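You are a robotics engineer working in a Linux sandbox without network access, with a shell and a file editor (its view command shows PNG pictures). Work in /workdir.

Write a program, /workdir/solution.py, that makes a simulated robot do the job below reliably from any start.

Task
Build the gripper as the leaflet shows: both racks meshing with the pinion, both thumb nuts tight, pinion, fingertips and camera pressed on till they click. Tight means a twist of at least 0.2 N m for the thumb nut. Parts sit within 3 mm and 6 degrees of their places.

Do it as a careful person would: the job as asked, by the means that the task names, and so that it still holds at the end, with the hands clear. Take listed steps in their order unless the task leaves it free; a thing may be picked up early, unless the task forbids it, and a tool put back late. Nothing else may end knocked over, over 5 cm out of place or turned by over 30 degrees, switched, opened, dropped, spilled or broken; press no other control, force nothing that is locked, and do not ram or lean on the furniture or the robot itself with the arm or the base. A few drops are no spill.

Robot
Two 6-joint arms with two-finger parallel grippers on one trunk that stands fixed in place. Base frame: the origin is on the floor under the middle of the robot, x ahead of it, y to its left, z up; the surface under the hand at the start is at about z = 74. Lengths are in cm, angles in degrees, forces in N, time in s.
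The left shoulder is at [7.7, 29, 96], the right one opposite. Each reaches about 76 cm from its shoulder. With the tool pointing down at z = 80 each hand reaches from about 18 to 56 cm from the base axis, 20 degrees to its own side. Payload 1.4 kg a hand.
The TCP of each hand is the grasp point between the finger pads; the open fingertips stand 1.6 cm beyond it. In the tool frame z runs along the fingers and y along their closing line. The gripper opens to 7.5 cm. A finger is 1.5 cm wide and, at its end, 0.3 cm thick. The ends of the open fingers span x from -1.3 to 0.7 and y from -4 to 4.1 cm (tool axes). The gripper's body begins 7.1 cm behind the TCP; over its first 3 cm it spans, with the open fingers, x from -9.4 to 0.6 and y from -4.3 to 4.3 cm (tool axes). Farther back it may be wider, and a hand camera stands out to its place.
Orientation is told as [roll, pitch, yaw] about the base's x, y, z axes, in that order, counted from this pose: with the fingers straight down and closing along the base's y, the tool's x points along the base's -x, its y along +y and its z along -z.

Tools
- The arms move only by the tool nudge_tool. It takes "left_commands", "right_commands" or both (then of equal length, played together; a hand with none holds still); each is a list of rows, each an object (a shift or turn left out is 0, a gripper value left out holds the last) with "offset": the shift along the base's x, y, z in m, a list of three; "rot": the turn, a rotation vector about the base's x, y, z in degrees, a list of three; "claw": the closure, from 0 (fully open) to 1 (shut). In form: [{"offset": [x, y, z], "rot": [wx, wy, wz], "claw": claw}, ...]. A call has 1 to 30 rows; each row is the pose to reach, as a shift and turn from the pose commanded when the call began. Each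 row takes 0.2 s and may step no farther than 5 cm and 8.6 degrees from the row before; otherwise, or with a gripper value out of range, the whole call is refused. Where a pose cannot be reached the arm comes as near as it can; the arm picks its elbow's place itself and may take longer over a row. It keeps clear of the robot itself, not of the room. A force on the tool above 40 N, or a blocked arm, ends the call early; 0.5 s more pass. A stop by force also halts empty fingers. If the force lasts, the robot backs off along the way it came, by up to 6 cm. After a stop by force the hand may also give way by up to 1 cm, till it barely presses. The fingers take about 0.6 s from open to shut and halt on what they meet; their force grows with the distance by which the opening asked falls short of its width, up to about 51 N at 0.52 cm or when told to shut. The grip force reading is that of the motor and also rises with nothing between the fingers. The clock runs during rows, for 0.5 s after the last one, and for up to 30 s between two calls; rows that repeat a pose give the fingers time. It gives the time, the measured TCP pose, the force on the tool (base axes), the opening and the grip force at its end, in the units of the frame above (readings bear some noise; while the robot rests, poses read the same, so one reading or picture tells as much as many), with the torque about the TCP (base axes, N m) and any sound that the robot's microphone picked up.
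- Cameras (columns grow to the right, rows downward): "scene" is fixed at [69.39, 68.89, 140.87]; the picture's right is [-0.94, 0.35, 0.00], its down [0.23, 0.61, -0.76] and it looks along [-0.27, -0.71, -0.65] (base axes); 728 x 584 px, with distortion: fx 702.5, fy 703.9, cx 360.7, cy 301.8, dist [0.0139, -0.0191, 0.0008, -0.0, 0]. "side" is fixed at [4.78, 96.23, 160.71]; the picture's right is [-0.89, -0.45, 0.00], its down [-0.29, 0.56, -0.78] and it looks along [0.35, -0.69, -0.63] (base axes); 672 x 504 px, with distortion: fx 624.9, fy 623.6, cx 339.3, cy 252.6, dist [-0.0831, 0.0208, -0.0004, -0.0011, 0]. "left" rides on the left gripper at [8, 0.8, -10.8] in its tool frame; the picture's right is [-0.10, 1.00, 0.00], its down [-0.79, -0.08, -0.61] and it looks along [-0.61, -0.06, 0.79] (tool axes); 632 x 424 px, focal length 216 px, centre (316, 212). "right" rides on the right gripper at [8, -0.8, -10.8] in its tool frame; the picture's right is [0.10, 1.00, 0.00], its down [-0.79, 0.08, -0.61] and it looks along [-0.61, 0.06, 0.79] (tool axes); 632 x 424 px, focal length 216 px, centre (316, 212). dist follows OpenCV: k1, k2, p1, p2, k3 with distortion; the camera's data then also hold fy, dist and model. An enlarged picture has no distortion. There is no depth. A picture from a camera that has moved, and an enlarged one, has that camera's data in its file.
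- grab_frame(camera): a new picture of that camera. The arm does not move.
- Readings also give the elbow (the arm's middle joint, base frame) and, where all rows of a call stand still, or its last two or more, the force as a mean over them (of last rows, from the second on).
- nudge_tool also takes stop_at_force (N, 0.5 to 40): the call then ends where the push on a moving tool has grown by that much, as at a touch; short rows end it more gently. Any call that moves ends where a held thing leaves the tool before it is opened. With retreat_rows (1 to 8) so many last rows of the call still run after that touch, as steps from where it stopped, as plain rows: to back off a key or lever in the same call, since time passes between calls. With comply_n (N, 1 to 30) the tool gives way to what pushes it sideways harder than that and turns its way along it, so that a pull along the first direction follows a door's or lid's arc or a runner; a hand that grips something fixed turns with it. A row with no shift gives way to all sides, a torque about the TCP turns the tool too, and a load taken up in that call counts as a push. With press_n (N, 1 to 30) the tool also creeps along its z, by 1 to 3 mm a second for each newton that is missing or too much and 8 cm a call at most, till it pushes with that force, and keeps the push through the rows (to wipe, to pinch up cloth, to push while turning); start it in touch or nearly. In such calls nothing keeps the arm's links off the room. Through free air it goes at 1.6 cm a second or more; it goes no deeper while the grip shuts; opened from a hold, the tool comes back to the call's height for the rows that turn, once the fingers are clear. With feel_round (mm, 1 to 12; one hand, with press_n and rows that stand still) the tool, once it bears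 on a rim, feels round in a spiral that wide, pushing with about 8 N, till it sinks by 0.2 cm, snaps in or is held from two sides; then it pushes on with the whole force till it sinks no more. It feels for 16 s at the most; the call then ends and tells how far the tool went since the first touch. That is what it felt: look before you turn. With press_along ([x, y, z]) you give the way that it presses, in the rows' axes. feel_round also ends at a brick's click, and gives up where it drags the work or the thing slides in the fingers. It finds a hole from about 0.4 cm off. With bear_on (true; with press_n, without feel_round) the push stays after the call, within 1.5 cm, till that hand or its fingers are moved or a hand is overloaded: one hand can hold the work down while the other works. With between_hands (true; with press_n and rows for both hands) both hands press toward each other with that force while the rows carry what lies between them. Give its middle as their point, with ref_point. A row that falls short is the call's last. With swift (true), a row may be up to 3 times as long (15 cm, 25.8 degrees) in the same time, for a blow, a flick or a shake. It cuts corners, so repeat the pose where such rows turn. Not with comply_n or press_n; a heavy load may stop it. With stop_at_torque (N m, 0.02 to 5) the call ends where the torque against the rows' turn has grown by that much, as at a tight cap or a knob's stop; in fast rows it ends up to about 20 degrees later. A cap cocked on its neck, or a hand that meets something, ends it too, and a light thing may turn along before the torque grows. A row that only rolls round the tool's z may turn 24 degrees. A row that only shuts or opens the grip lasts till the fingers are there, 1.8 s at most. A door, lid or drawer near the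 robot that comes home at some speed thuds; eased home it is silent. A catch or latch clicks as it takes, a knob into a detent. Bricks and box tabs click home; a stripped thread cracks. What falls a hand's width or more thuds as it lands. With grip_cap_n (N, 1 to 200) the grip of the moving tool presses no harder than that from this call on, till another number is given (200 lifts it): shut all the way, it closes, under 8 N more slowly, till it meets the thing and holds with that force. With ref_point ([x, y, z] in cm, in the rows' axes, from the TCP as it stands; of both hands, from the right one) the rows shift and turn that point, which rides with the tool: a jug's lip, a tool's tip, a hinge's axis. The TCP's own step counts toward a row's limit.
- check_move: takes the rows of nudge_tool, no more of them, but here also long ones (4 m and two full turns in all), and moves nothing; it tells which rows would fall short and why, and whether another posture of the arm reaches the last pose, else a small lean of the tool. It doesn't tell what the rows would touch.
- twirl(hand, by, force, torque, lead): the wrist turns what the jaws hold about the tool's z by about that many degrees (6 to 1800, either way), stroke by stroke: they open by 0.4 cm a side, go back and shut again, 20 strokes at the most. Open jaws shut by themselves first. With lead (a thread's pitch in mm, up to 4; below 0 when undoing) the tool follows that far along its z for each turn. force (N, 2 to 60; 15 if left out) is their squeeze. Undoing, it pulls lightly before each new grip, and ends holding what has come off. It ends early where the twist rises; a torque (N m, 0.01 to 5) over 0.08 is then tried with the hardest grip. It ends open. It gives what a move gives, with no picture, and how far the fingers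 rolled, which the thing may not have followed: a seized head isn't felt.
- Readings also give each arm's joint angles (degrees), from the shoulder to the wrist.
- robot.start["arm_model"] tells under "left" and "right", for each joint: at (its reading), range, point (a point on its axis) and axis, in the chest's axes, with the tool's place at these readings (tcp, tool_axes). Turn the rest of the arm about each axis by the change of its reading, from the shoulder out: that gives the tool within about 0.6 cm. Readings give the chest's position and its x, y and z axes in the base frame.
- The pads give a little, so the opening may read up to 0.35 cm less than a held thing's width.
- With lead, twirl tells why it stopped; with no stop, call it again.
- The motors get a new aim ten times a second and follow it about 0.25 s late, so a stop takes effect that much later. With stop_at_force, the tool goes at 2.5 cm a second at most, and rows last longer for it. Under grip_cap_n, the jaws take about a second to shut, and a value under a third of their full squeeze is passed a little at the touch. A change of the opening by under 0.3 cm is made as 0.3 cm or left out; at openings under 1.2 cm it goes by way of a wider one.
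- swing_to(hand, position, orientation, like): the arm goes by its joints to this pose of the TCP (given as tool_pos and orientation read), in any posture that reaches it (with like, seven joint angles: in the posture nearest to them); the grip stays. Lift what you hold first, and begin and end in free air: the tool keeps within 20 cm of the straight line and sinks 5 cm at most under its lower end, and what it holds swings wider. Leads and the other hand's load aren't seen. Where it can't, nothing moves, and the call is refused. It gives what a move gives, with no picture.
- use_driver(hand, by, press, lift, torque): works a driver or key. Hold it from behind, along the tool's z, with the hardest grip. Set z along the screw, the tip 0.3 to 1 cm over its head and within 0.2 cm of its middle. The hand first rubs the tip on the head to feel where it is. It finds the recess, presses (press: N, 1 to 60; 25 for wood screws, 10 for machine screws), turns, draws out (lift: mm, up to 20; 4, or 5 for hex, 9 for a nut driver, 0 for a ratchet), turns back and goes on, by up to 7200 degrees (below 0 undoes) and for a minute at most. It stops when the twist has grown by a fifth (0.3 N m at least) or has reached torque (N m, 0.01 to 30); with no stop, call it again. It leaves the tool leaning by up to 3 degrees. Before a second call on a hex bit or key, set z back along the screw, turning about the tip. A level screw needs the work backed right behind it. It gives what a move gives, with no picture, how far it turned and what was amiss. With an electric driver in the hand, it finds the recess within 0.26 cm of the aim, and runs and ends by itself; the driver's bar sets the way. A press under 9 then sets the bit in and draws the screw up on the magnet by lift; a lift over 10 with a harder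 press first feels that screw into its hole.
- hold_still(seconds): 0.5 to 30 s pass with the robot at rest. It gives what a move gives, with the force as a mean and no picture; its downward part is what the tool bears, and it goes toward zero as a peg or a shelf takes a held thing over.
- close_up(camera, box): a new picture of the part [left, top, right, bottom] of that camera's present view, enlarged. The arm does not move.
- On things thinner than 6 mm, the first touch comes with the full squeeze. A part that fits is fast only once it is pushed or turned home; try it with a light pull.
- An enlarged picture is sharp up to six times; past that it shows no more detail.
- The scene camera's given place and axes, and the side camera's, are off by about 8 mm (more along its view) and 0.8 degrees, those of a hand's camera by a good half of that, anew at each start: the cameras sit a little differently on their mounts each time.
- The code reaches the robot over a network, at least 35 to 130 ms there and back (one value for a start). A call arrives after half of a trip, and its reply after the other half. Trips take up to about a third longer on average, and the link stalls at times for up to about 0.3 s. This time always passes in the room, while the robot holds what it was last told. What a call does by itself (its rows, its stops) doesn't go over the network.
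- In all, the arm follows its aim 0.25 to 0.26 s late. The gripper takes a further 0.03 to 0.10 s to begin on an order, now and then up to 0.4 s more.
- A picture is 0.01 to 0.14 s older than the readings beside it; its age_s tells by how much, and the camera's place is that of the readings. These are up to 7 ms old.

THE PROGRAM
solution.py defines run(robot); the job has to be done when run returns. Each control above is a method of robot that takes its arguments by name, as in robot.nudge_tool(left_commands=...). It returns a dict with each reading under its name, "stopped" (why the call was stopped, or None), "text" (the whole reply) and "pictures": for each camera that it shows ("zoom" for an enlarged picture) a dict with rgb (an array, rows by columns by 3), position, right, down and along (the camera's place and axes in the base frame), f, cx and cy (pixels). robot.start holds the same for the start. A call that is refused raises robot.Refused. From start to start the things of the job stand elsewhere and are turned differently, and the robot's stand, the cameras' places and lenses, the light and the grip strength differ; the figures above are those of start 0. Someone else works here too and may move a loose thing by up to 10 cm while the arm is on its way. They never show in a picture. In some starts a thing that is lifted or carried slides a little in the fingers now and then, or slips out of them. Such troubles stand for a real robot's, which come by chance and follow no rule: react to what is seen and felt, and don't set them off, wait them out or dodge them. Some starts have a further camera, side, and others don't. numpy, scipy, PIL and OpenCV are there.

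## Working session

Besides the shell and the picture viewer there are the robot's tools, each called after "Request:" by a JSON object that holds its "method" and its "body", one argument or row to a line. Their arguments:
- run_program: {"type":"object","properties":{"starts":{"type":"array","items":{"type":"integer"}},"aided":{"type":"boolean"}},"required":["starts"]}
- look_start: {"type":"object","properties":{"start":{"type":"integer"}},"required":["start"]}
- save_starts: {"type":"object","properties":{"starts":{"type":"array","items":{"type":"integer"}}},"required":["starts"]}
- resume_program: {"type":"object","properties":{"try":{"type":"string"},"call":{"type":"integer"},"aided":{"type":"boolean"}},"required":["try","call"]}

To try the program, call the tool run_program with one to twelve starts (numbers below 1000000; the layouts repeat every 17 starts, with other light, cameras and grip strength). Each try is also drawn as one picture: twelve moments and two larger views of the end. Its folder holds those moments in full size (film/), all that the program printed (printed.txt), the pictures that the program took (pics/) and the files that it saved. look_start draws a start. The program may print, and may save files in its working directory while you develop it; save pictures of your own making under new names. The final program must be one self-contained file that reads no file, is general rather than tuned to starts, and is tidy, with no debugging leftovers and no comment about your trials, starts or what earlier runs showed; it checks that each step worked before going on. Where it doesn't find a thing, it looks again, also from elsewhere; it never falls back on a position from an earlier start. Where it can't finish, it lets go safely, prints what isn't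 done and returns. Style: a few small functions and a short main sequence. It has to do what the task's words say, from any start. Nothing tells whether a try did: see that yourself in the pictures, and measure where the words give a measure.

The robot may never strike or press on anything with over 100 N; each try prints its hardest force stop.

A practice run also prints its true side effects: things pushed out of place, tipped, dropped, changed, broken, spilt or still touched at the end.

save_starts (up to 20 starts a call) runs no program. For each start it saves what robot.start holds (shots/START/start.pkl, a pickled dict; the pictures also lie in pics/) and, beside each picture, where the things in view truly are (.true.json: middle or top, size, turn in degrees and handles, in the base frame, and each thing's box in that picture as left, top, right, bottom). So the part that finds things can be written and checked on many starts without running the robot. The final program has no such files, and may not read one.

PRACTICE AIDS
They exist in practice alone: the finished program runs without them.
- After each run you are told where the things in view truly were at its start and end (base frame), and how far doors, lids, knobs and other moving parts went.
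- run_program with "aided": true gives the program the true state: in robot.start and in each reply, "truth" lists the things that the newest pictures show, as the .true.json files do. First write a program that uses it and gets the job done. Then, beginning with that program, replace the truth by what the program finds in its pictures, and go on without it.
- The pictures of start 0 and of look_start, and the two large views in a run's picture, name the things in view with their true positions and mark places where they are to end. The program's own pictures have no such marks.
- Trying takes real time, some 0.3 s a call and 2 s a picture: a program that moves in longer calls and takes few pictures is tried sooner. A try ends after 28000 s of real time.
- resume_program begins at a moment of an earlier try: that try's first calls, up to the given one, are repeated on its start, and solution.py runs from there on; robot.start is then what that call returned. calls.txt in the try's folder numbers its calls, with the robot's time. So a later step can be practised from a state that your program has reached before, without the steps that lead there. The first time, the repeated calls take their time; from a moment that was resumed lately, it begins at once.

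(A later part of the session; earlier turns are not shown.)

```bash
cd /workdir && cat src/d_world.py src/e_find.py
```

```text
# ---------------------------------------------------------------- what stands on the table

# The board that carries the arms, with the room that the robot keeps from it.
PLANK = Shape().prism(rect(-15, 17.6, -53, 53), 81.7, 93.3)
CELL = 0.5
GRID = np.stack(np.meshgrid(np.arange(0, 100, CELL), np.arange(-80, 80, CELL), [TABLE], indexing="ij"), -1)[:, :, 0]


def hand_points(gap):
    """Points on the hand, its camera and its wrist in the tool frame, and the room that each needs."""
    points = []
    for z in (1.55, 1.0, 0.4, -0.3, -1.2, -2.2, -3.2, -4.3, -5.6, -7.1):
        back = np.interp(z, (-5.6, -4.3, -1.2, 1.55), (-9.4, -4.33, -2.57, -0.6))
        thick = np.interp(z, (-5.6, -4.3, -1.2, 1.55), (2.6, 2.0, 0.76, 0.28))
        for x, k in product(np.linspace(back, 0.66, int((0.66 - back) / (0.75 - 0.1 * z)) + 2), (1, -1)):
            points += [(x, k * (gap / 2 + t), z) for t in (0, thick)]
    points += product(np.linspace(-9.4, 0.6, 8), np.linspace(-4.6, 4.6, 7), (-7.1,))
    points += [(-4.4 + x, y, z) for z in range(-9, -25, -2) for x, y in ring(4.8, 14)]
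    down, along = np.array([-0.79, 0, -0.61]), np.array([-0.61, 0, 0.79])
    points += [[8, y, -10.8] + a * down + b * along for y, a, b in product((-2, -0.7, 0.7, 2), (-1.2, 0, 1.2), (0, -2.3))]
    points += [(x, 0, -12) for x in range(1, 8)]
    points = np.array(points)
    return points, np.clip(0.07 * (1.55 - points[:, 2]), 0, 0.6)


OPEN_HAND = hand_points(OPEN)[0]


def off_plank(T):
    """How far the hand at this pose keeps from where the robot would stop it."""
    return PLANK.distance(apply(T, OPEN_HAND)).min()


class Thing:
    """A part or a stand, with its pose."""

    def __init__(self, name, T, shape=None):
        self.name, self.T, self.shape = name, T, shape or SHAPES[name]

    @property
    def middle(self):
        return apply(self.T, self.shape.middle)

    @property
    def top(self):
        return apply(self.T, self.shape.vertices)[:, 2].max()


class Table:
    """The loose parts, the body with the parts built in so far, and whatever else is in the way."""

    def __init__(self, arms):
        self.arms, self.loose, self.stands = arms, [], []
        self.body, self.built = None, [("body", np.eye(4))]
        self.mat, self.heights = np.ones(GRID.shape[:2], np.uint8), np.zeros(GRID.shape[:2])

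    def things(self, but=None):
        built = [Thing(name, self.body @ at) for name, at in self.built] if self.body is not None else []
        return [thing for thing in self.loose + self.stands + built if thing is not but]

    def add(self, thing, on_stand):
        self.loose.append(thing)
        if on_stand and thing.name in STANDS:
            self.stands.append(Thing("stand", thing.T, STANDS[thing.name][1]))

    def blockers(self, point, but=None):
        """The things that may hide something near the point."""
        return [(thing.shape, thing.T, 0.1) for thing in self.things(but)
                if np.linalg.norm(thing.middle - point) < 16 and thing not in self.stands]

    def assembly(self):
        return [(SHAPES[name], at) for name, at in self.built]

    def seat(self):
        """Where the next part of the leaflet goes, in the base frame."""
        _, parent, at = STEPS[len(self.built) - 1]
        return self.body @ self.built[parent][1] @ at

    def cell(self, points):
        index = np.round((points[..., :2] - GRID[0, 0, :2]) / CELL).astype(int).clip(0, np.array(self.mat.shape) - 1)
        return index[..., 0], index[..., 1]

    def votes(self, pictures, things=()):
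        """For each cell, the share of the pictures that show neither the mat there nor one of these things."""
        seen, taken = 0.05, 0.0
        for picture in pictures:
            known = picture.silhouette([*picture.blockers, *((thing.shape, thing.T) for thing in things)])
            clear = 1 - cv2.dilate(known, np.ones((9, 9)))
            weight = (np.linalg.norm(GRID - picture.camera[:3, 3], axis=-1) / 35).clip(1) ** -4
            seen += weight * picture.on_grid(clear, GRID + 0.8 * Z)
            taken += weight * picture.on_grid(clear & cv2.dilate(1 - picture.mat(), np.ones((3, 3))), GRID + 0.8 * Z)
        return taken / seen, seen > 0.1

    def chart(self, pictures):
        """Maps the mat; what stands beyond it, like the leaflet, is taken to rise steeply from its edge."""
        share, seen = self.votes(pictures)
        near, sure = (cv2.morphologyEx(((share > least) | ~seen).astype(np.uint8), cv2.MORPH_OPEN, np.ones((21, 21)))
                      for least in (0.25, 0.5))
        self.mat = 1 - cv2.dilate(near, np.ones((5, 5)))
        self.heights = (2.5 * CELL * cv2.distanceTransform(sure, cv2.DIST_L2, 3)).clip(0, 25) * (GRID[..., 0] > 48)

    def clearance(self, points, room, things):
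        """How much more than the room they need the points keep from the table and from these things."""
        least = (points[:, 2] - room - TABLE - self.heights[self.cell(points)]).min() + 0.1
        for thing in things:
            near = np.linalg.norm(points - thing.middle, axis=1) < thing.shape.radius + 3
            if near.any():
                least = min(least, (thing.shape.distance(apply(inv(thing.T), points[near])) - room[near]).min())
        return least

    def travel(self, arm, T):
        """Takes the hand with its load to pose T, in an arc just high enough to clear all things."""
        points, room = hand_points(max(arm.gap, arm.opening))
        if arm.held:
            extra = apply(arm.held.T, arm.held.shape.points[::6, :3])
            points, room = np.vstack([points, extra]), np.r_[room, np.zeros(len(extra))]
        things, goal, ways = self.things(), arm.solve(T), []
        needed = min(2.0, *(self.clearance(apply(end, points), room, things) - 0.3 for end in (arm.tool(), T)))
        aside = min(0.3, off_plank(arm.tool()) - 0.1, off_plank(T) - 0.1)
        lowest = min(arm.tool()[2, 3], T[2, 3])
        for height in lowest + np.array([0, 2, 4, 7, 10, 14, 18, 22]):
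            corners = [arm.q, arm.lifted(arm.q, height), arm.lifted(goal, height), goal]
            path = [a + (b - a) * s for a, b in zip(corners, corners[1:]) if np.any(a != b)
                    for s in np.linspace(0, 1, int((np.abs(b - a) * [1.5, 1.5, 1, 1, 1, 0.6]).max() / (4.5 * DEG)) + 2)[1:]]
            spare = min((min(self.clearance(apply(at, points), room, things) - needed, off_plank(at) - aside)
                         for at in map(arm.tool, path)), default=1)
            ways.append((spare, path or [goal]))
            if spare > 0:
                break
        log("travel", arm.side, len(ways), ways[-1][0]) if ways[-1][0] <= 0 else None
        arm.follow(max(ways, key=lambda way: way[0])[1])
        if arm.adrift:
            arm.anchor()

    def make_way(self, worker=None):
        """Sends every arm but the worker to its own side, clear of the work."""
        for arm in self.arms:
            side = 1 if arm.side == "left" else -1
            away = tool_pose([20, side * 54, TABLE + 24], side * 60, 10)
            if arm is not worker and np.linalg.norm(arm.tool()[:3, 3] - away[:3, 3]) > 8:
                self.travel(arm, away)
# ---------------------------------------------------------------- finding things

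SIDES = [np.eye(4), spin(90, X), spin(90, Y), spin(-90, X), spin(-90, Y), spin(180, X)]
LAID_OUT = dict(tip=SIDES[2], camera=SIDES[1])
OVERVIEWS = dict(left=[(29, 22, -12), (44, 22, 12), (44, 46, 12), (29, 46, -12)],
                 right=[(29, -2, -12), (44, -2, 12), (44, -26, 12), (29, -26, -12)])


def measure(arm, shapes, T, spread, slide=0.0, blockers=()):
    """Looks closely at a group of shapes that should be near pose T; gives its pose and a score."""
    picture = arm.look(np.vstack([apply(T @ at, shape.vertices) for shape, at in shapes]), 0.5 + slide)
    start = picture.slide(shapes, T, slide, blockers, level_=True)[0] if slide else T
    reaches = (24, 16, 12, 8, 5, 3, 2, 2)[2 * (spread[0] < 1):]
    return picture.fit(shapes, start, spread, reaches, blockers, start, np.eye(4))


def calibration_views(table, arm, point, count):
    """Arm postures, as unlike each other as can be, from which the camera sees the point well."""
    random, found, (points, room) = np.random.default_rng(0), [], hand_points(OPEN)
    for _ in range(2500):
        at = [*point[:2], TABLE] + random.uniform([-22, -18, 14], [6, 18, 22])
        T = tool_pose(at, random.uniform(-130, 130), random.uniform(-25, 35))
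        seen = apply(inv(T @ arm.mount), point)
        if abs(seen[0]) < 0.6 * seen[2] and -0.55 * seen[2] < seen[1] < -0.05 * seen[2] and np.linalg.norm(seen) < 38:
            q = arm.angles(T)
            if arm.room(q) > 10 and 45 * DEG < q[2] < 130 * DEG and off_plank(T) > 2 and table.clearance(apply(T, points), room, []) > 7:
                found.append(q)
    chosen = sorted(found, key=lambda q: np.abs(q - arm.q).sum())[:1]
    while 0 < len(chosen) < count:
        chosen.append(max(found, key=lambda q: np.linalg.norm((chosen - q) * [2, 2, 2, 1.5, 1.5, 0.7], axis=1).min()))
    return chosen[:1] + sorted(chosen[1:], key=lambda q: q[5])


def adjust(arms, sightings, mark):
    """Fits the joints' offsets and the mark's place to sightings: (arm, angles, the mark's pose in the camera)."""
    def placed(x):
        return pose([*x[12:14], 0]) @ mark @ spin(x[14])

    def misfit(x):
        bias, place = dict(zip(arms, x[:12].reshape(2, 6))), placed(x)
        misses = [change(place, arm.chain(q + bias[arm])[0] @ arm.mount @ seen) / np.repeat([0.12, 0.3 * DEG], 3)
                  for arm, q, seen in sightings]
        return np.concatenate([*misses, x[:12] / (2 * DEG), x[12:] / 10])
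    x = least_squares(misfit, np.r_[arms[0].bias, arms[1].bias, 0, 0, 0], loss="soft_l1", x_scale="jac").x
    arms[0].bias, arms[1].bias = x[:6], x[6:12]
    return placed(x)


def calibrate(table, cover):
    """Finds each arm's joint offsets by looking at the cover plate from several postures."""
    sightings = []
    for arm in table.arms[::-1]:
        table.make_way(arm)
        seen = 0
        for q in calibration_views(table, arm, cover.middle, 8):
            table.travel(arm, arm.tool(q))
            T, score = measure(arm, alone("cover"), cover.T, [2, 2, 2, 0.06, 0.06, 0.1], 4 if seen < 3 else 1.5)
            log("calibrate", arm.side, score, error(cover.T, T))
            if score > 0.5:
                seen += 1
                sightings.append((arm, arm.q, inv(arm.lens.camera) @ T))
                cover.T = adjust(table.arms, sightings, cover.T)
        if seen < 3:
            raise Trouble(f"the {arm.side} hand's camera does not make out the cover plate")


def spot_cover(pictures):
    """The cover plate, as the best match among the orange patches that have the mat round them."""
    found = []
    for picture in pictures:
        against_red, against_blue = picture.hues()
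        orange = ((against_red < -0.35) & (against_blue > 0.1)).astype(np.uint8)
        for outline in cv2.findContours(orange, cv2.RETR_EXTERNAL, cv2.CHAIN_APPROX_SIMPLE)[0]:
            flat = picture.on_plane(outline[:, 0], TABLE + 2)[:, :2].astype(np.float32)
            if 50 < cv2.contourArea(flat) < 130:
                found += recognise(picture, np.array([*cv2.minAreaRect(flat)[0], TABLE]), ["cover"], [], loose=1.5)[:1]
    if not found:
        raise Trouble("the cover plate is not to be seen")
    return max(found, key=lambda guess: guess[0])[1]


def same_way(name, A, B):
    """Whether a part looks about the same in these two orientations."""
    return np.abs(A[:3, :3] @ twins(name)[:, :3, :3] - B[:3, :3]).max((1, 2)).min() < 0.2


def orientations(name, fallen):
    found = []
    for side, yaw in product(SIDES if fallen else [LAID_OUT.get(name, SIDES[0])], range(0, 360, 15)):
        if not any(same_way(name, spin(yaw) @ side, other) for other in found):
            found.append(spin(yaw) @ side)
    return found


def recognise(picture, point, names, blockers, fallen=False, loose=0.4):
    """Tries these parts on what stands out from the mat near the point; gives (evidence, thing), the best first."""
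    scale = 4 if picture.f > 400 else 2
    standing = cv2.resize(1 - 2 * picture.mat().astype(np.float32), picture.size // scale, interpolation=cv2.INTER_AREA)
    standing *= 1 - picture.silhouette([*picture.blockers, *blockers], scale)
    rough, found = [], []
    for name in names:
        height, stand = STANDS[name] if name in STANDS and not fallen else (0, None)
        shapes = [shape for shape in (SHAPES[name], stand) if shape]
        for R in orientations(name, fallen):
            T = raised(laid(name, R, point[:2]), height)
            rough.append((*picture.cut_out(shapes, T, standing, 3), name, shapes))
    rough.sort(key=lambda guess: -guess[1])
    for k, (T, match, name, shapes) in enumerate(rough):
        if match > 0.5 * rough[0][1] and sum(guess[2] == name for guess in rough[:k]) < (14 if name == "tip" else 6) * (1 + 2 * fallen):
            middle, tilt = apply(T, shapes[0].middle), 0.1 if fallen else 0.05 * loose
            starts = [pose(middle) @ spin(turn) @ pose(-middle) @ T for turn in ((-5, 0, 5) if shapes[0].radius > 3 else (0,))]
            T = max((picture.slide(alone(name), start, 1.2, blockers, True) for start in starts), key=lambda slid: slid[1])[0]
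            T, score = picture.fit(alone(name), T, [0.5, 0.5, loose, tilt, tilt, 0.2], (12, 8, 5, 3, 2, 2), blockers, axes=np.eye(4))
            if score > 0.3:
                match = max(picture.cut_out(shapes, T, standing, 0)[1], 0)
                found.append((picture.evidence(shapes[0], T, blockers) * match, Thing(name, T)))
    return sorted(found, key=lambda guess: -guess[0])


def viewpoint(table, point, used):
    """An arm and a pose for a close look at the point, from another side than along the used rays."""
    options, (points, room) = [], hand_points(OPEN)
    views = list(product(range(-150, 151, 25), (28, 40, 52), (12, 25), (28, 35, 44)))
    rays = np.array([apply(spin(yaw) @ spin(-tilt, Y), -Z) for yaw, tilt, _, _ in views])
    tools = np.array([tool_pose(point - ray * distance, yaw, tilt - off) @ pose([-8, 0, 10.8])
                      for ray, (yaw, tilt, off, distance) in zip(rays, views)])
    for arm in table.arms:
        q = arm.angles(tools)
        cost = [distance / 12 + abs(tilt - 40) / 30 for _, tilt, _, distance in views] + 0.3 * np.abs(q - arm.q).sum(1)
        cost += sum(6 * (rays @ ray - 0.4).clip(0) for ray in used)
        usable = (arm.room(q) > 6) & (q[:, 2] < 135 * DEG) & (tools[:, 2, 3] > TABLE + 12)
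        options += [(cost[k], arm, tools[k], rays[k]) for k in np.flatnonzero(usable)]
    for _, arm, T, ray in sorted(options, key=lambda option: option[0]):
        sight = point - ray * np.arange(3, 20.0)[:, None]
        if (off_plank(T) > 1 and table.clearance(apply(T, points), room, table.things()) > 3
                and table.clearance(sight, np.zeros(len(sight)), table.things()) > 0.7 and PLANK.distance(sight).min() > -2):
            return arm, T, ray
    return None, None, None


def identify(table, point, size, names, fallen=False):
    """Looks at what stands near the point, from further sides while in doubt; gives the part or None."""
    rays, tally = [], []
    for look in range(3):
        arm, T, ray = viewpoint(table, point, rays)
        if arm is None:
            break
        rays.append(ray)
        table.make_way(arm)
        table.travel(arm, T)
        picture = arm.look(point + size * np.array([X, -X, Y, -Y, 0.8 * Z]), 1.5)
        found = recognise(picture, point, names, table.blockers(point), fallen)
        log("identify", point.round(1), size, [(thing.name, round(float(evidence), 1)) for evidence, thing in found[:2]])
        if not found or found[0][0] < 1.6:
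            if look:
                break
            continue
        point, counted = found[0][1].middle, []
        for evidence, thing in found:
            if np.linalg.norm(thing.middle - point) < 1.5:
                entry = next((e for e in tally if e[1].name == thing.name and same_way(thing.name, e[1].T, thing.T)), None)
                if entry is None:
                    tally.append(entry := [0, thing])
                if not any(entry is other for other in counted):
                    entry[:] = entry[0] + evidence, thing
                    counted.append(entry)
        tally.sort(key=lambda entry: -entry[0])
        if tally[0][0] - (tally[1][0] if tally[1:] else 0) > 1.5:
            break
    return tally[0][1] if tally else None


def unknown_spots(table, pictures, least):
    """Where on the mat at least this share of the pictures shows something unknown: the middles and sizes."""
    share = table.votes(pictures, table.things())[0] * table.mat * (GRID[..., 0] < 73) * (np.abs(GRID[..., 1]) < 68)
    count, labels = cv2.connectedComponents((share > least).astype(np.uint8))
    spots = []
    for patch in (GRID[labels == k] + 0.8 * Z for k in range(1, count)):
        patch = patch[np.linalg.norm(patch - patch[(cdist(patch, patch) < 4).sum(1).argmax()], axis=1) < 8.5]
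        if len(patch) > 2:
            spots.append((patch.mean(0), np.linalg.norm(patch - patch.mean(0), axis=1).max() + 1.5))
    return spots


def missing(table):
    wanted = Counter(["body"] * (table.body is None) + [step[0] for step in STEPS[len(table.built) - 1:]])
    return list(wanted - Counter(thing.name for thing in table.loose))


def explore(table, pictures, fallen=False):
    """Identifies the unknown spots of these pictures, until no part is missing or no spot is left."""
    tried, here, shares = [], pictures[-1].camera[:3, 3], [0.68, 0.45, 0.28]
    while missing(table) and shares:
        spots = [(point, size) for point, size in unknown_spots(table, pictures, shares[0])
                 if all(np.linalg.norm(point - other) > 1.5 for other in tried)]
        if not spots:
            shares.pop(0)
            continue
        here, size = min(spots, key=lambda spot: np.linalg.norm((spot[0] - here) * [0.5, 1, 0]) + 2 * spot[0][1])
        thing = identify(table, here, min(size, 9), missing(table) if fallen else list(SHAPES), fallen)
        if thing is None or np.linalg.norm(thing.middle - here) < 1.5 + thing.shape.radius / 2:
            tried.append(here)
        if thing:
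            table.add(thing, not fallen)


def overview(table):
    """Whole pictures of the table from above, each with the arm and its joint angles."""
    views = []
    for arm in table.arms:
        table.make_way(arm)
        for x, y, lean in OVERVIEWS[arm.side]:
            table.travel(arm, tool_pose([x, y, TABLE + 20], 0, lean))
            views.append((arm, arm.q, arm.look()))
    return views


def survey(table):
    """Calibrates the arms and finds all parts."""
    if not all(arm.find_mount() or arm.find_mount() for arm in table.arms):
        raise Trouble("a hand's camera does not make out the fingers")
    views = overview(table)
    pictures = [picture for _, _, picture in views]
    table.chart(pictures)
    cover = spot_cover(pictures)
    cover.T = raised(level(cover.T), TABLE + STANDS["cover"][0] - cover.T[2, 3])
    calibrate(table, cover)
    table.add(cover, True)
    for arm, q, picture in views:
        picture.camera, picture.blockers = arm.tool(q) @ arm.mount, [(jaws_shape(OPEN), arm.tool(q), 0.04)]
    table.chart(pictures)
    explore(table, pictures)
```

```bash
cd /workdir && cat src/f_plan.py src/g_job.py
```

```text
# ---------------------------------------------------------------- choosing hands and grasps

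# Where a part can be pinched: the closing axis, the width and the point.
GRIPS = dict(body=[(Y, 5.8, (0, 0, 2.6))],
             servo=[(Y, 2.0, (1, 0, 3.45))],
             pinion=[(Y, 2.7, (0, 0, 0.72))],
             bearing=[(Y, 2.2, (0, 0, 0.62))],
             rack=[(Y, 0.81, (1.79, 0, 3.7)), (X, 1.14, (1.79, 0, 3.7))],
             spacer=[(Y, 1.4, (0, 0, 1.5))],
             cover=[(Y, 5.8, (0, 0, 0.3))],
             nut=[(Y, 2.5, (0, 0, 0.85))],
             finger=[(X, 1.29, (0, 1.87, 2.8)), (Y, 1.77, (0, 1.87, 2.8))],
             tip=[(Y, 2.28, (0, 0, 1.4))],
             camera=[(X, 2.2, (0, 0, 1.7))])
# In how many turns about its upright axis a part looks the same.
TURNS = dict(pinion=16, bearing=24, spacer=24, nut=24, cover=2, tip=2, camera=2)
STROKE = 180  # degrees by which a thumb nut is turned between two grips


def twins(name):
    count = TURNS.get(name, 1)
    return np.array([spin(360 * k / count) for k in range(count)])


def grasps(name):
    """The tool's poses in the part's frame, all round each closing axis, and the width held at each."""
    poses, widths = [], []
    for (axis, width, point), flip, angle in product(GRIPS[name], (1, -1), range(0, 360, 10)):
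        along = spin(angle, axis)[:3, :3] @ (X if axis[2] else -Z)
        slant = abs((angle + 45) % 90 - 45) * DEG
        beyond = (0.5 - 0.6 * np.sin(slant)) / np.cos(slant)
        poses.append(pose(point + along * (beyond - 1.55), np.c_[np.cross(flip * axis, along), flip * axis, along]))
        widths.append(width)
    return np.array(poses), np.array(widths)


def laid(name, R, xy):
    """The part resting on the table with this orientation and with its middle over xy."""
    T, shape = pose(turn=R[:3, :3]), SHAPES[name]
    return pose([*(xy - apply(T, shape.middle)[:2]), TABLE - apply(T, shape.vertices)[:, 2].min()]) @ T


def free_spots(table, thing, count=12):
    """Places in easy reach that are as far as can be from all other things."""
    grid = np.array(list(product(range(26, 52, 2), range(-40, 46, 2), [TABLE + 0.3])))
    gaps = CELL * cv2.distanceTransform(table.mat, cv2.DIST_L2, 3)[table.cell(grid)]
    for other in table.things(thing):
        gaps = np.minimum(gaps, other.shape.distance(apply(inv(other.T), grid)))
    spots = []
    while len(spots) < count and gaps.max() > min(thing.shape.radius + 1.5, 6):
        spots.append(grid[gaps.argmax(), :2])
        gaps[np.linalg.norm(grid[:, :2] - spots[-1], axis=1) < 7] = 0
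    return spots


def strain(arm, tools, lift):
    """How awkward these tool poses are for the arm, if it also has to rise from them; inf if out of reach."""
    cost = np.full(tools.shape[:-2], np.inf)
    lean = np.arccos(-tools[..., 2, 2].clip(-1, 1)) / DEG
    usable = (np.abs(tools[..., 2, 1]) < 0.15) & (lean < 62)
    low, high = arm.angles(tools[usable]), arm.angles(raised(tools[usable], lift))
    room = np.minimum(arm.room(low), arm.room(high))
    stretch = np.nan_to_num(50 - np.minimum(low[:, 2], high[:, 2]) / DEG).clip(0)
    near = (room > 3) & (tools[usable][:, 0, 3] < 36)
    x, z = (tools[usable][near][:, k, :3] @ OPEN_HAND[::3].T + tools[usable][near][:, k, 3:] for k in (0, 2))
    room[near] -= 99 * ((x < PLANK.vertices[:, 0].max()) & (z > PLANK.vertices[:, 2].min()) & (z < PLANK.vertices[:, 2].max())).any(1)
    cost[usable] = np.where(room > 3, (lean[usable] / 30) ** 2 + ((16 - room).clip(0) / 10) ** 2 + (stretch / 20) ** 2, np.inf)
    return cost


def over_stroke(cost):
    """The worst of the costs that a nut's stroke passes, for costs at each of its twins."""
    return np.max([np.roll(cost, k, 0) for k in range(STROKE // 15 + 1)], 0)


def fits(table, thing, T, grasp, width, spare):
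    """Whether the hand, opened wider than the part by `spare`, can come down round the part at pose T."""
    if thing.shape.distance(apply(grasp, hand_points(width + 0.2)[0])).min() < 0:
        return False
    points, room = hand_points(min(width + spare, OPEN))
    return all(table.clearance(apply(raised(T @ grasp, up), points), room, table.things(thing)) > 0
               and off_plank(raised(T @ grasp, 1.6 * up)) > 0 for up in (0, 1.5, 3))


def plan(table, thing, seat, shunned=()):
    """The first move on the part's best way to its seat, which may lead by places on the table.

    Gives the arm, the part's pose (of those that look alike), the grasp, its width, where the part
    goes, and whether that is the seat. `shunned` holds (arm, tool pose) that have failed before.
    """
    name, (holds, widths), arms = thing.name, grasps(thing.name), table.arms
    upright, count = thing.T[2, 2] > 0.9, TURNS.get(name, 1)
    postures = [spin(yaw) for yaw in range(0, 360 // count, 30)]
    postures += [] if upright else [spin(yaw) @ level(thing.T) for yaw in range(0, 360, 30)]
    places = [thing.T, *(laid(name, R, xy) for xy in free_spots(table, thing) for R in postures), seat]
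    poses = np.array(places)[:, None] @ twins(name)
    tools = poses[:, :, None] @ holds
    costs = [strain(arm, tools, 5) for arm in arms]
    for arm, T in shunned:
        costs[arms.index(arm)] += 6 * np.exp(-(((tools - T) ** 2).sum(-2) @ [3, 3, 3, 0.1]))
    cost = np.concatenate(costs, -1)
    hull = hand_points(3)[0][ConvexHull(hand_points(3)[0]).vertices]
    cost[np.tile((tools[..., 2, :3] @ hull.T).min(-1) + tools[..., 2, 3] < TABLE + 0.05, 2)] = np.inf
    cost[-1] *= 3
    if name == "nut":
        cost[-1][np.tile(tools[-1, ..., 2, 2] > -0.99, 2)] = np.inf
        cost[-1] = over_stroke(cost[-1])
    checked = set()
    while True:
        best, rest = cost.min(1), np.r_[np.full(len(places) - 1, np.inf), 0]
        for _ in range(4):
            onward = (best + rest[:, None])[1:]
            total = best + onward.min(0) + 4
            rest[:-1] = total.min(1)[:-1]
        if rest[0] == np.inf:
            raise Trouble(f"there is no way to bring the {name} to its seat")
        stops, here = [], 0
        while here != len(places) - 1:
            g = total[here].argmin()
            there = onward[:, g].argmin() + 1
            stops += [(k, cost[k, :, g].argmin(), g) for k in (here, there)]
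            here = there
        for k, twin, g in set(stops) - checked:
            spare = 0.7 if k == len(places) - 1 else 1.6
            if not fits(table, thing, poses[k, twin], holds[g % len(holds)], widths[g % len(holds)], spare):
                cost[k, twin, g % len(holds)::len(holds)] = np.inf
        checked.update(stops)
        if all(cost[stop] < np.inf for stop in stops):
            (_, twin, g), (there, last_twin, _) = stops[:2]
            plan.info = rest[0], len(stops) // 2, len(checked)  # dev
            return (arms[g // len(holds)], poses[0, twin], holds[g % len(holds)], widths[g % len(holds)],
                    poses[there, last_twin], len(stops) == 2)


def awkwardness(arms, bodies):
    """How hard the work on a body at each of these poses would be, with the fingers straight down."""
    def each(tools):
        return np.array([strain(arm, bodies @ np.array(tools)[:, None], 5) for arm in arms])
    cost = each([tool_pose((0, -3.94, 4.5), -90)]).min((0, 1))
    for x in (-5.2, 5.2):
        cost += over_stroke(each([tool_pose((x, 0, 8), yaw) for yaw in range(0, 360, 15)]).swapaxes(0, 1)).min((0, 1))
    for z in (5, 13):
        cost += 2 * each([tool_pose((0, 0, z), yaw) for yaw in (0, 180)]).min((0, 1))
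    return cost


def work_places(table, body):
    """Poses for the body that would make the work clearly easier than its present one, the best first."""
    poses = np.array([body.T] + [pose([x, y, TABLE]) @ spin(yaw)
                                 for x, y, yaw in product(range(30, 48, 2), range(-36, 42, 2), range(0, 360, 15))])
    cost = awkwardness(table.arms, poses).clip(max=50)
    cost[1:] += 1.5 + np.linalg.norm(poses[1:, :2, 3] - [36, 0], axis=1) / 40
    outline = np.array(list(product(np.linspace(-6.6, 6.6, 9), np.linspace(-4.8, 2.9, 6), [2.0])))
    for k in np.argsort(cost):
        points = apply(poses[k], outline)
        if k == 0:
            return
        if table.mat[table.cell(points)].all() and all(
                thing.shape.distance(apply(inv(thing.T), points - [0, 0, 1.4])).min() > 2.5 for thing in table.things(body)):
            yield poses[k]


# ---------------------------------------------------------------- the leaflet's steps

# Each part, the earlier one that it goes on (0 is the body), and its seat in that one's frame.
RACK, STUD, BACK = pose([0.41, -1.875, 2.7]), pose([5.2, 0, 3.2]), spin(180)
STEPS = [("servo", 0, pose([0, 0, 0.5])), ("pinion", 1, pose([0, 0, 3.9])), ("bearing", 2, pose([0, 0, 1.0])),
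         ("rack", 0, RACK), ("rack", 0, BACK @ RACK), ("spacer", 0, STUD), ("spacer", 0, BACK @ STUD),
         ("cover", 0, pose([0, 0, 5.5])), ("nut", 0, raised(STUD, 2.95)), ("nut", 0, BACK @ raised(STUD, 2.95)),
         ("finger", 4, pose([1.79, 0, 3.45])), ("finger", 5, pose([1.79, 0, 3.45])),
         ("tip", 11, pose([0, 1.875, 4.0])), ("tip", 12, pose([0, 1.875, 4.0])), ("camera", 0, pose([0, -3.94, 1.72]))]
# ---------------------------------------------------------------- moving parts

def blockers_near(table, thing):
    return [(other.shape, other.T, 0.1) for other in table.things(thing)
            if np.linalg.norm(other.middle - thing.middle) < 14 and other not in table.stands]


def pick(table, arm, thing, grasp, width):
    """Takes the part from the table; gives it as held, with its pose in the tool frame."""
    shapes, blockers = alone(thing.name), blockers_near(table, thing)
    turn = 1e-3 if TURNS.get(thing.name) == 24 and thing.T[2, 2] > 0.9 else 0.1
    top = apply(thing.T, thing.shape.vertices)[:, 2].max() - apply(thing.T @ grasp, 1.55 * Z)[2]
    arm.opening = min(width + 1.8, OPEN)
    table.travel(arm, raised(thing.T @ grasp, top + 3.0))
    for height, slide in ((top + 0.6, 2.0), (0, 0.5)):
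        T, score = measure(arm, shapes, thing.T, [0.4, 0.4, 0.15, 0.006, 0.006, turn], slide, blockers)
        log("pick", thing.name, score, error(thing.T, T))
        if score < 0.3:
            raise Trouble(f"the {thing.name} is not where it was")
        thing.T = T
        arm.line(raised(T @ grasp, height))
    log("arrive", error(arm.tool(), thing.T @ grasp))
    arm.settle(thing.T @ grasp)
    log("settled", error(arm.tool(), thing.T @ grasp))
    arm.open_to(0)
    held = Thing(thing.name, inv(arm.tool()) @ thing.T)
    held.T = pose([0, -(held.T @ grasp)[1, 3], 0]) @ held.T
    log("gap", arm.gap, width)
    table.loose.remove(thing)
    arm.line(raised(arm.tool(), 3.5))
    T, score = measure(arm, shapes, arm.tool() @ held.T, [0.15, 0.15, 0.15, 0.03, 0.03, 0.03])
    log("held", score, change(held.T, inv(arm.tool()) @ T))
    held.T = inv(arm.tool()) @ T
    return held


# How far a built-in part may shift and turn in its seat.
PLAY = dict(servo=[0.04, 0.04, 0.01, 0.003, 0.003, 0.01], rack=[0.15, 0.03, 0.01, 0.005, 0.002, 0.005],
            finger=[0.1, 0.05, 0.01, 0.006, 0.006, 0.03], nut=[0.01, 0.01, 0.15, 0.002, 0.002, 0.001])


def refit(table, picture, k, blockers=()):
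    """Finds how the k-th built-in part sits within its play."""
    name, at = table.built[k]
    others = [(shape, table.body @ T, 0.0) for i, (shape, T) in enumerate(table.assembly()) if i != k]
    T, score = picture.fit(alone(name), table.body @ at, PLAY[name], (8, 5, 3, 2, 2), [*others, *blockers])
    log("refit", name, score, change(table.body @ at, T))
    if score > 0.35:
        table.built[k] = name, inv(table.body) @ T


def find_body(table, arm, held=None, slide=0.0):
    """Measures where the assembly stands, and the part in it that the held one goes on."""
    shapes, T = table.assembly(), table.body
    blockers = [(held.shape, arm.tool() @ held.T, 0.08)] if held else []
    picture = arm.look(np.vstack([apply(T @ at, shape.vertices) for shape, at in shapes]), 0.5 + slide)
    T = picture.slide(shapes, T, slide, blockers, level_=True)[0] if slide else T
    T, score = picture.fit(shapes, T, [0.5, 0.5, 0.25, 0.009, 0.009, 0.06], (16, 12, 8, 5, 3, 2, 2), blockers,
                           raised(level(T), TABLE - T[2, 3]))
    log("body", score, error(table.body, T))
    if score < 0.35:
        raise Trouble("the body is not where it was")
    table.body = T
    parent = STEPS[len(table.built) - 1][1] if held else 0
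    if table.built[parent][0] in PLAY:
        refit(table, picture, parent, blockers)
    return picture


def let_go(table, arm, held, width):
    """Opens the hand as far as there is room, and rises clear of the part; gives the part as it was left."""
    thing = Thing(held.name, arm.tool() @ held.T)
    spare = next((spare for spare in (1.8, 1.2) if fits(table, thing, thing.T, inv(held.T), width, spare)), 0.7)
    arm.open_to(width + spare)
    top = apply(thing.T, thing.shape.vertices)[:, 2].max() - apply(arm.tool(), 1.55 * Z)[2]
    arm.line(raised(arm.tool(), top + 2.5))
    return thing


def put_down(table, arm, held, width, goal):
    table.travel(arm, raised(goal @ inv(held.T), 2.5), held)
    arm.line(raised(goal @ inv(held.T), -0.1))
    log("put", error(arm.tool() @ held.T, goal))
    table.loose.append(let_go(table, arm, held, width))
    return table.loose[-1]


# How far above its seat a part meets what guides it.
ENTRY = dict(servo=2.65, pinion=0.48, bearing=0.8, rack=0.82, spacer=4.3, cover=2.0, nut=1.35, finger=1.35, tip=2.0, camera=1.1)
CLICKS = ("pinion", "tip", "camera")


def enter(table, arm, held):
    """Starts the held part into its guide."""
    round_, entry = TURNS.get(held.name) == 24, ENTRY[held.name]
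    for attempt, aside in enumerate([(0, 0), (0, 0), (1, 0), (-1, 0), (0, 1), (0, -1), (2, 0), (-2, 0), (0, 0)]):
        ahead = unit(arm.tool()[:3, 0] * [1, 1, 0])
        shift = pose(0.07 * (aside[0] * ahead + aside[1] * np.cross(Z, ahead)) + entry * Z)
        mouth = shift @ table.seat()
        miss, gap = arm.miss(held.T, mouth, round_)[1], (arm.tool() @ held.T)[2, 3] - mouth[2, 3]
        if attempt == 0 or np.abs(miss[:2]).max() > 0.35 or np.linalg.norm(miss[3:5]) > 2 * DEG:
            arc = arm.chain(arm.solve(mouth @ inv(held.T)) + arm.bias)[1][:3, 1]
            if gap < 1:
                arm.line(raised(mouth, 1.4) @ inv(held.T))
            arm.line(pose(arc / arc[2] * 0.45) @ mouth @ inv(held.T))
        find_body(table, arm, held)
        mouth = shift @ table.seat()
        tries = arm.trim(held.T, mouth, round_, 0.045)
        miss, gap = arm.miss(held.T, mouth, round_)[1], (arm.tool() @ held.T)[2, 3] - mouth[2, 3]
        arm.dip(gap + 0.55)
        sunk = mouth[2, 3] - (arm.tool() @ held.T)[2, 3]
        log("enter", aside, tries, miss, "gap", gap, "sunk", sunk, error(arm.tool() @ held.T, mouth), arm.sounds)
        if sunk > min(0.3, 0.4 * entry):
            return
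        arm.dip(-sunk - 0.45)
    raise Trouble(f"the {held.name} does not go in")


def tighten(arm, axis):
    """Turns the nut with the full grip while pressing the body on the table; tells whether it got tight."""
    arm.open_to(0)
    lead, path = arm.load(axis, 11), arm.round_about(arm.tool(), axis, -40, 1.5)
    arm.play([arm.q + lead / 2, arm.q + lead])
    try:
        arm.play(path + lead, stop_at_torque=TIGHT)
    except Trouble:
        return "torque" in arm.reply["stopped"]
    return False


TIGHT, THREAD, PITCH = 0.27, 0.65, 0.1


def screw_down(table, arm, held, width):
    """Runs the nut down its thread with a grip too light to turn the body, then tightens it."""
    seat, hold = inv(table.body) @ table.seat(), inv(held.T)
    heading, first_roll = level(arm.tool() @ held.T)[:3, :3], arm.q[5]
    table.built.append(("nut", raised(seat, THREAD)))
    low_strokes = 0
    for stroke in range(26):
        axis = (table.body @ seat)[:3, 3]
        if low_strokes and low_strokes % 2 == 0:
            if tighten(arm, axis):
                log("tight")
                return table.built.pop()
        else:
            arm.open_to(0, grip_cap_n=14)
            arm.follow(arm.round_about(arm.tool(), axis, -STROKE, 15, PITCH * STROKE / 360)[1:], 2.5, swift=True)
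            table.built[-1] = "nut", raised(table.built[-1][1], -PITCH * STROKE / 360)
        arm.open_to(width + 0.9, grip_cap_n=200)
        start = pose(axis + max(table.built[-1][1][2, 3] - seat[2, 3], 0) * Z, heading) @ hold
        arm.follow(arm.round_about(start, axis, (arm.q[5] - first_roll) / DEG, 20)[-2::-1], 2.8, swift=True)
        refit(table, find_body(table, arm), -1 % len(table.built))
        height = table.built[-1][1][2, 3] - seat[2, 3]
        low_strokes += height < 0.07
        log("stroke", stroke, height, low_strokes, true("nut"))
        arm.settle(pose((table.body @ seat)[:3, 3] + max(height, 0.05) * Z, heading) @ hold, (0.2, 0.2, 0.12))
    raise Trouble("the nut does not get tight")


def fit_in(table, arm, held, width, goal):
    """Brings the held part to its seat and leaves it there."""
    held.T = held.T @ inv(goal) @ table.seat()
    table.travel(arm, raised(table.seat() @ inv(held.T), ENTRY[held.name] + 2.5), held)
    find_body(table, arm, held, 1.5)
    checkpoint("hover", arm=arm.side, held=held, width=width)
    seat(table, arm, held, width)


def seat(table, arm, held, width):
    arm.sounds = ""
    enter(table, arm, held)
    checkpoint("entered", arm=arm.side, held=held, width=width)
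    if held.name == "nut":
        screw_down(table, arm, held, width)
    elif (arm.tool() @ held.T)[2, 3] - table.seat()[2, 3] > 0.25:
        arm.line(raised(table.seat(), -0.1) @ inv(held.T), 0.7)
    log("down", error(arm.tool() @ held.T, table.seat()))
    for force in (18, 28) if held.name in CLICKS else ():
        if "snap" not in arm.sounds:
            arm.press((arm.tool() @ held.T)[:3, 3], force)
            log("pressed", error(arm.tool() @ held.T, table.seat()))
    let_go(table, arm, held, width)
    at = inv(table.body) @ table.seat()
    table.built.append((held.name, at))
    picture = find_body(table, arm)
    T, score = measure(arm, alone(held.name), table.body @ at, [0.2, 0.2, 0.2, 0.03, 0.03, 0.1],
                       blockers=[(shape, table.body @ T, 0.0) for shape, T in table.assembly()[:-1]])
    log("seated", score, change(at, inv(table.body) @ T))
    if held.name in ("rack", "finger"):
        refit(table, picture, len(table.built) - 1)


def build_in(table, arms, name):
    thing = min((thing for thing in table.loose if thing.name == name), key=lambda thing: np.linalg.norm(thing.middle - table.body[:3, 3]))
    while True:
        arm, thing.T, grasp, width, goal, last = plan(table, arms, thing, table.seat())
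        log("==", name, arm.side, last, plan.info[1], "lean", np.arccos(-(thing.T @ grasp)[2, 2]) / DEG, np.arccos(-(goal @ grasp)[2, 2]) / DEG)
        make_way(table, arms, arm)
        held = pick(table, arm, thing, grasp, width)
        if last:
            return fit_in(table, arm, held, width, goal)
        thing = put_down(table, arm, held, width, goal)
```

```bash
cd /workdir && cat dev/hook.py dev/tail.txt build.py solution.py dev/t_plan.py dev/plot.py
```

```text
"""development wrapper: records pictures, prints, and draws overlays"""
import sys,pickle,time,cv2,numpy as np,os
import main as M
np.set_printoptions(precision=2,suppress=True,linewidth=200)
NAMES={'gripper body':'body','servo':'servo','ball bearing':'bearing','cover plate':'cover','gear rack':'rack','black spacer':'spacer','gripper finger':'finger','brass pinion':'pinion','thumb nut':'nut','rubber fingertip':'tip','wrist camera':'camera'}
def draw(pic,items,gamma=.7,k=1,crop=False,text=''):
    im=cv2.resize((255*(pic.rgb[...,::-1]/255.)**gamma).astype(np.uint8),None,fx=k,fy=k,interpolation=cv2.INTER_CUBIC);U=[np.zeros((0,2))]
    for i,(shape,T) in enumerate(items):
        P,uv,N=pic.edges(shape,T,[(s,t,.02) for j,(s,t) in enumerate(items) if j!=i]);U.append(uv)
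        if not len(P): continue
        d,w=pic.steps(uv,N,2)
        for p,ok in zip((uv+.5)*k-.5,(np.abs(d)<1.3)&(w>0)): cv2.circle(im,tuple(np.round(p*16).astype(int)),10,(0,255,255) if ok else (255,0,255),-1,cv2.LINE_AA,4)
    U=np.vstack(U)*k
    if crop and len(U): a=np.maximum(U.min(0)-25,0).astype(int);b=(U.max(0)+25).astype(int);im=im[a[1]:b[1],a[0]:b[0]].copy()
    cv2.putText(im,text,(3,14),0,.45,(255,255,255),1,cv2.LINE_AA);return im
def pack(pic): return dict(rgb=pic.rgb,f=pic.f,cx=pic.centre[0]+.5,cy=pic.centre[1]+.5,right=pic.camera[:3,0],down=pic.camera[:3,1],along=pic.camera[:3,2],position=pic.camera[:3,3])
import json,glob
def true_pose(t):
    n=NAMES[t['name']];yaw=t['yaw']+dict(rack=180,finger=180,tip=255).get(n,0)
    R=M.spin(yaw)
    if t['tilt']>45 or (n in('tip','camera') and t['foot_top_z'][1]-t['foot_top_z'][0]<2): R=R@(M.spin(90,M.Y) if n=='tip' else M.spin(90,M.X))
    return n,M.raised(M.laid(n,R,np.array(t['centre'][:2])),t['foot_top_z'][0]-74)
def true_things(s):
    th={}
    for f in glob.glob(f'/workdir/shots/{s%17}/pics/*.true.json'):
        for t in json.load(open(f))['things']: th[(t['name'],tuple(t['centre']))]=t
    return list(th.values())
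def true_table(things,arms=None):
    tb=M.Table(arms)
    for t in things:
        n,T=true_pose(t)
        if n=='body': tb.body=T;continue
        tb.loose.append(M.Thing(n,T))
        if n in M.STANDS: tb.stands.append(M.Thing('stand',T,M.STANDS[n][1]))
    return tb
class Fake:
    def __init__(s,n): s.start=pickle.load(open(f'/workdir/shots/{n}/start.pkl','rb'))
def show(T):
    l=np.degrees(np.arccos(np.clip(abs(T[2,2]),0,1)));return '(%.2f %.2f %.2f y%.1f t%.1f)'%(*T[:3,3],np.degrees(np.arctan2(T[1,0],T[0,0])),l)
def err(e): return '[%.1f %.1f %.1f mm|%.1f %.1f %.1f]'%(*(e[:3]*10),*np.degrees(e[3:]))
import copy
class Proxy:
    "counts calls, keeps the last truth"
    def __init__(s,robot,n=0): s._r=robot;s.start=robot.start;s.n=n;s.truth=robot.start.get('truth',[]);s.last=robot.start;s.pics=0
    def __getattr__(s,k):
        if k.startswith('_'): raise AttributeError(k)
        f=getattr(s._r,k)
        def g(**a):
            s.n+=1;r=f(**a);s.last=r;s.pics+=k in('close_up','grab_frame')
            if r.get('truth'): s.truth=r['truth']
            with open('replies.txt','a') as o: o.write(f"#{s.n} {k} {({x:y for x,y in a.items() if 'commands' not in x})} rows={len(a.get('left_commands',a.get('right_commands',[])))}\n{r['text']}\n")
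            return r
        return g
def save(fn,robot,state):
    for a in state['arms']: a.robot=None
    pickle.dump((robot.n,state),open(fn,'wb'))
    for a in state['arms']: a.robot=robot
    print('saved',fn,'call',robot.n)
def load(fn,robot):
    n,state=pickle.load(open(fn,'rb'));robot=Proxy(robot,n)
    for a in state['arms']: a.robot=robot
    return robot,state
def start_no(): return int(os.getcwd().split('start')[-1].split('_')[0])
FITS=[]
_fit=M.Picture.fit
def fit(self,shapes,T,*a,**k):
    r=_fit(self,shapes,T,*a,**k)
    if KEEP[0]: FITS.append((self,shapes,r[0],r[1]))
    return r
KEEP=[False];M.Picture.fit=fit
def sheet(fn='fits.png',n=4,w=380,sel=slice(None)):
    from plot import grid
    ims=[]
    for i,(p,sh,T,sc) in list(enumerate(FITS))[sel]:
        im=draw(p,[(s,T@at) for s,at in sh],crop=True)[::-1,::-1];k=min(w/im.shape[1],w*.75/im.shape[0]);im=cv2.resize(im,None,fx=k,fy=k,interpolation=cv2.INTER_AREA)
        cv2.putText(im,f'{i} {sc:.2f}',(3,14),0,.45,(255,255,255),1,cv2.LINE_AA);ims.append(im)
    if ims: grid(ims,n,fn)
def rel(robot,name,near=None):
    "true centre of a part in the body frame"
    b=[t for t in robot.truth if t['name']=='gripper body']
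    if not b: return None
    B=true_pose(b[0])[1];o=[]
    for t in robot.truth:
        if NAMES.get(t['name'])==name:
            c=M.apply(M.inv(B),np.array(t['centre']))
            if np.linalg.norm(c[:2])<9: o.append('(%.2f %.2f foot %.1f top %.1f yaw %.0f tilt %.0f)'%(c[0],c[1],t['foot_top_z'][0]-74,t['foot_top_z'][1]-74,(t['yaw']-b[0]['yaw']+180)%360-180,t['tilt']))
    return ' '.join(o)+' body %s %s'%(b[0]['centre'],b[0]['yaw'])
def extra(r):
    import re
    return ' | '.join(l for l in r['text'].splitlines() if not re.match(r'(left_|right_|chest|left joints|right joints)',l))
def window(robot,tb,arm,held,at,rim,n=14,spread=.09,round_=False,gap=.35,seed=0):
    "pecks at random offsets; prints the offset in the seat's axes and how deep it went"
    rng=np.random.default_rng(seed);out=[]
    for i in range(n):
        off=M.pose([*(rng.uniform(-spread,spread,2)*(i>0)),0])
        tgt=lambda:M.raised(tb.body@at@off,rim)
        step,miss=arm.miss(held.T,tgt(),round_);h=(arm.tool()@held.T)[2,3]-tgt()[2,3]
        e=M.error(arm.tool()@held.T,tgt())
        if np.abs(miss[:2]).max()>.35 or np.linalg.norm(e[3:5])>.03 or h<.12 or h>1.0:
            arm.line(M.raised(tgt()@M.inv(held.T),1.3));J=arm.jacobian()[:3,1]
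            arm.line(M.pose(J/J[2]*gap)@tgt()@M.inv(held.T));print('  re-approach',err(arm.miss(held.T,tgt(),round_)[1]))
        M.find_body(tb,arm,held)
        k=arm.trim(held.T,tgt(),round_);R=(tb.body@at)[:3,:3]
        step,miss=arm.miss(held.T,M.raised(tb.body@at,rim),round_);h=(arm.tool()@held.T)[2,3]-tgt()[2,3];q0=arm.q
        arm.dip(h+.5);e=M.error(arm.tool()@held.T,M.raised(tb.body@at,rim));dq=np.degrees(arm.q-q0)
        print(i,'trims',k,'off %5.2f %5.2f mm yaw %.1f h %.1f -> sunk %.1f at %.1f %.1f'%(*(-10*R.T@miss[:3])[:2],-np.degrees(miss[5]),h*10,e[2]*10,*(-10*R.T@e[:3])[:2]),dq.round(1),extra(robot.last)[9:])
        if e[2]>.15: arm.line(M.raised(tb.body@at@M.inv(held.T),rim+gap+.1))
        else: arm.dip(-(e[2]+gap))
class Session:
    "state of a development run, with checkpoints"
    def __init__(s,robot,fn=None):
        s.t0=time.time();KEEP[0]=True
        if fn: s.robot,S=load('/workdir/runs/'+fn,robot);s.__dict__.update(S)
        else:
            s.robot=robot=Proxy(robot);s.arms=[M.Arm(robot,h) for h in('left','right')];s.table=tb=true_table(true_things(start_no()));s.step=0;s.extra={}
            [a.find_mount() for a in s.arms]
            cover=[t for t in tb.loose if t.name=='cover'][0];T0=cover.T
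            M.calibrate(tb,s.arms,cover);D=cover.T@M.inv(T0)
            for t in tb.loose+tb.stands:
                if t is not cover: t.T=D@t.T
            tb.body=D@tb.body;FITS.clear()
        M.checkpoint=s.checkpoint;M.true=lambda n:rel(s.robot,n)
    def checkpoint(s,tag,**k):
        for a in s.arms: a.robot=None;a.reply=None
        pickle.dump((s.robot.n,dict(arms=s.arms,table=s.table,step=s.step,extra=k)),open(f'{s.step}{tag}_{s.robot.n}.pkl','wb'))
        for a in s.arms: a.robot=s.robot
    def arm(s): return s.arms[s.extra['arm']=='right']
    def steps(s,end):
        try:
            if s.extra:
                e=s.extra;M.seat(s.table,s.arm(),e['held'],e['width']);M.log('TRUE',rel(s.robot,e['held'].name));s.step+=1
            while s.step<end:
                s.checkpoint('begin');name=M.STEPS[s.step][0]
                M.build_in(s.table,s.arms,name);M.log('TRUE',rel(s.robot,name),'real %.0f'%(time.time()-s.t0));s.step+=1
            s.checkpoint('begin')
        except M.Trouble as e: print('TROUBLE',e,rel(s.robot,M.STEPS[s.step][0]))
        finally: sheet(n=6,w=250,sel=slice(-36,None))


def true(name):
    return ""


def checkpoint(*a, **k):
    pass


def log(*items):
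    print(*(f"[{' '.join(f'{v:.1f}' for v in i * np.repeat([10, 1 / DEG], 3))}]" if np.shape(i) == (6,) else
            round(i, 2) if isinstance(i, float) else i for i in items), file=open('log.txt', 'a'))
import glob,sys,re
s='\n\n'.join(open(f).read().rstrip('\n')+'\n' for f in sorted(glob.glob('/workdir/src/*.py')))
dev=open('/workdir/dev/tail.txt').read()
open('/workdir/dev/main.py','w').write(s+dev)
if sys.argv[1:]==['final']:
    out=[l for l in s.split('\n') if not re.match(r'\s*(log|checkpoint)\(',l) and not l.endswith('# dev')]
    open('/workdir/solution.py','w').write('\n'.join(out))
import sys; sys.path.insert(0,'/workdir/dev')
from hook import *
from main import *
def run(robot):
    t0=time.time();robot=Proxy(robot);tb=Table([Arm(robot,h) for h in('left','right')])
    survey(tb)
    tr=[true_pose(t) for t in true_things(start_no())]
    c=[t for t in tb.loose if t.name=='cover'][0];Tc=[T for n,T in tr if n=='cover'][0]
    D=min((c.T@w@inv(Tc) for w in twins('cover')),key=lambda D:abs(rotvec(D)[2]));bad=[]
    for t in tb.loose:
        n,T=min(tr,key=lambda x:np.linalg.norm(apply(D@x[1],SHAPES[x[0]].middle)-t.middle))
        e=min((error(D@T@w,t.T) for w in twins(n)),key=lambda e:np.linalg.norm(e[3:]));log(t.name,n,e)
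        if n!=t.name or np.linalg.norm(e[:3])>1.2 or np.linalg.norm(e[3:])>.2: bad.append((t.name,n,err(e)))
    print('missing',missing(tb),len(tb.loose),'bad',bad,'real %.0f'%(time.time()-t0),'cpu %.0f'%time.process_time())
    if start_no()%17==7:
        L,R=tb.arms;tb.make_way();out=[]
        for k,(yaw,gap) in enumerate(((0,7.5),(0,3),(90,3))):
            L.opening=gap;tb.travel(L,tool_pose([42,12,TABLE+14],yaw,0));tb.travel(R,tool_pose([42,-22,TABLE+16],90,50))
            p=R.look(apply(L.tool(),OPEN_HAND),1);out.append((pack(p),L.tool(),L.gap))
        pickle.dump(out,open('/workdir/data/hand.pkl','wb'))
from hook import *
from main import *
for s in map(int,sys.argv[1:]):
    arms=[Arm(Fake(s),h) for h in('left','right')];tb=true_table(true_things(s),arms);t0=time.time()
    if os.path.exists(f'/workdir/data/s{s}.pkl'):
        S=pickle.load(open(f'/workdir/data/s{s}.pkl','rb'));P=[]
        for w in S['wide']:
            p=Picture(w['pic']);p.camera=inv(S['D'])@p.camera;p.blockers=[(jaws_shape(7.5),inv(S['D'])@w['tool'],.04)];P.append(p)
        tb.chart(P)
    body=Thing('body',tb.body);tb.body=None;tb.loose.append(body);o=['%.1f %s'%(awkwardness(arms,body.T[None])[0],show(body.T))]
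    for k,T in zip(range(6),work_places(tb,body)):
        try: plan(tb,body,T);o.append('-> %d %.1f %s n%d'%(k,awkwardness(arms,T[None])[0],show(T),plan.info[1]));body.T=T;break
        except Trouble: pass
    else: o.append('stay')
    tb.loose.remove(body);tb.body=body.T;print(s,*o);o=[]
    for name,_,_ in STEPS:
        th=min((t for t in tb.loose if t.name==name),key=lambda t:np.linalg.norm(t.middle-tb.body[:3,3]))
        try:
            arm,T,g,w,goal,last=plan(tb,th,tb.seat());o.append('%s %d:%.0f'%(name[:3],plan.info[1],plan.info[0]-4*plan.info[1]))
        except Trouble: o.append('%s FAIL(%.0f,%.0f)'%(name,*th.middle[:2]))
        tb.loose.remove(th);tb.built.append((name,inv(tb.body)@tb.seat()))
    print('   ',', '.join(o),'%.0fs'%(time.time()-t0))
import numpy as np,cv2
def panel(series,w=420,h=300,title='',xl=None,yl=None,line=False):
    im=np.full((h,w,3),255,np.uint8)
    X=np.concatenate([np.asarray(s[0],float) for s in series]);Y=np.concatenate([np.asarray(s[1],float) for s in series])
    xl=xl or (X.min(),X.max());yl=yl or (Y.min(),Y.max())
    f=lambda x,y:(int(35+(x-xl[0])/(xl[1]-xl[0]+1e-9)*(w-45)),int(h-18-(y-yl[0])/(yl[1]-yl[0]+1e-9)*(h-35)))
    for ax,l in enumerate((xl,yl)):
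        st=10**np.floor(np.log10((l[1]-l[0]+1e-9)/3));st*=[1,2,5][int(np.searchsorted([7,15],(l[1]-l[0])/st))]
        for t in np.arange(np.ceil(l[0]/st)*st,l[1]+1e-9,st):
            a,b=(f(t,yl[0]),f(t,yl[1])) if ax==0 else (f(xl[0],t),f(xl[1],t))
            cv2.line(im,a,b,(220,220,220));cv2.putText(im,'%g'%round(t,6),(a[0]-8,h-4) if ax==0 else (0,a[1]+4),0,.35,(0,0,0))
    for s,c in zip(series,[(255,0,0),(0,0,255),(0,150,0),(0,140,255),(200,0,200),(0,0,0)]*3):
        P=[f(x,y) for x,y in zip(*s)]
        for p in P: cv2.circle(im,p,2,c,-1)
        if line: cv2.polylines(im,[np.array(P)],0,c)
    cv2.putText(im,title,(40,12),0,.45,(0,0,0));return im
def grid(ims,n,fn='/workdir/m.png'):
    h=max(i.shape[0] for i in ims);w=max(i.shape[1] for i in ims)
    ims=[cv2.copyMakeBorder(i,0,h-i.shape[0],0,w-i.shape[1],0) for i in ims];ims+=[ims[0]*0]*(-len(ims)%n)
    cv2.imwrite(fn,np.vstack([np.hstack(ims[i:i+n]) for i in range(0,len(ims),n)]))
```

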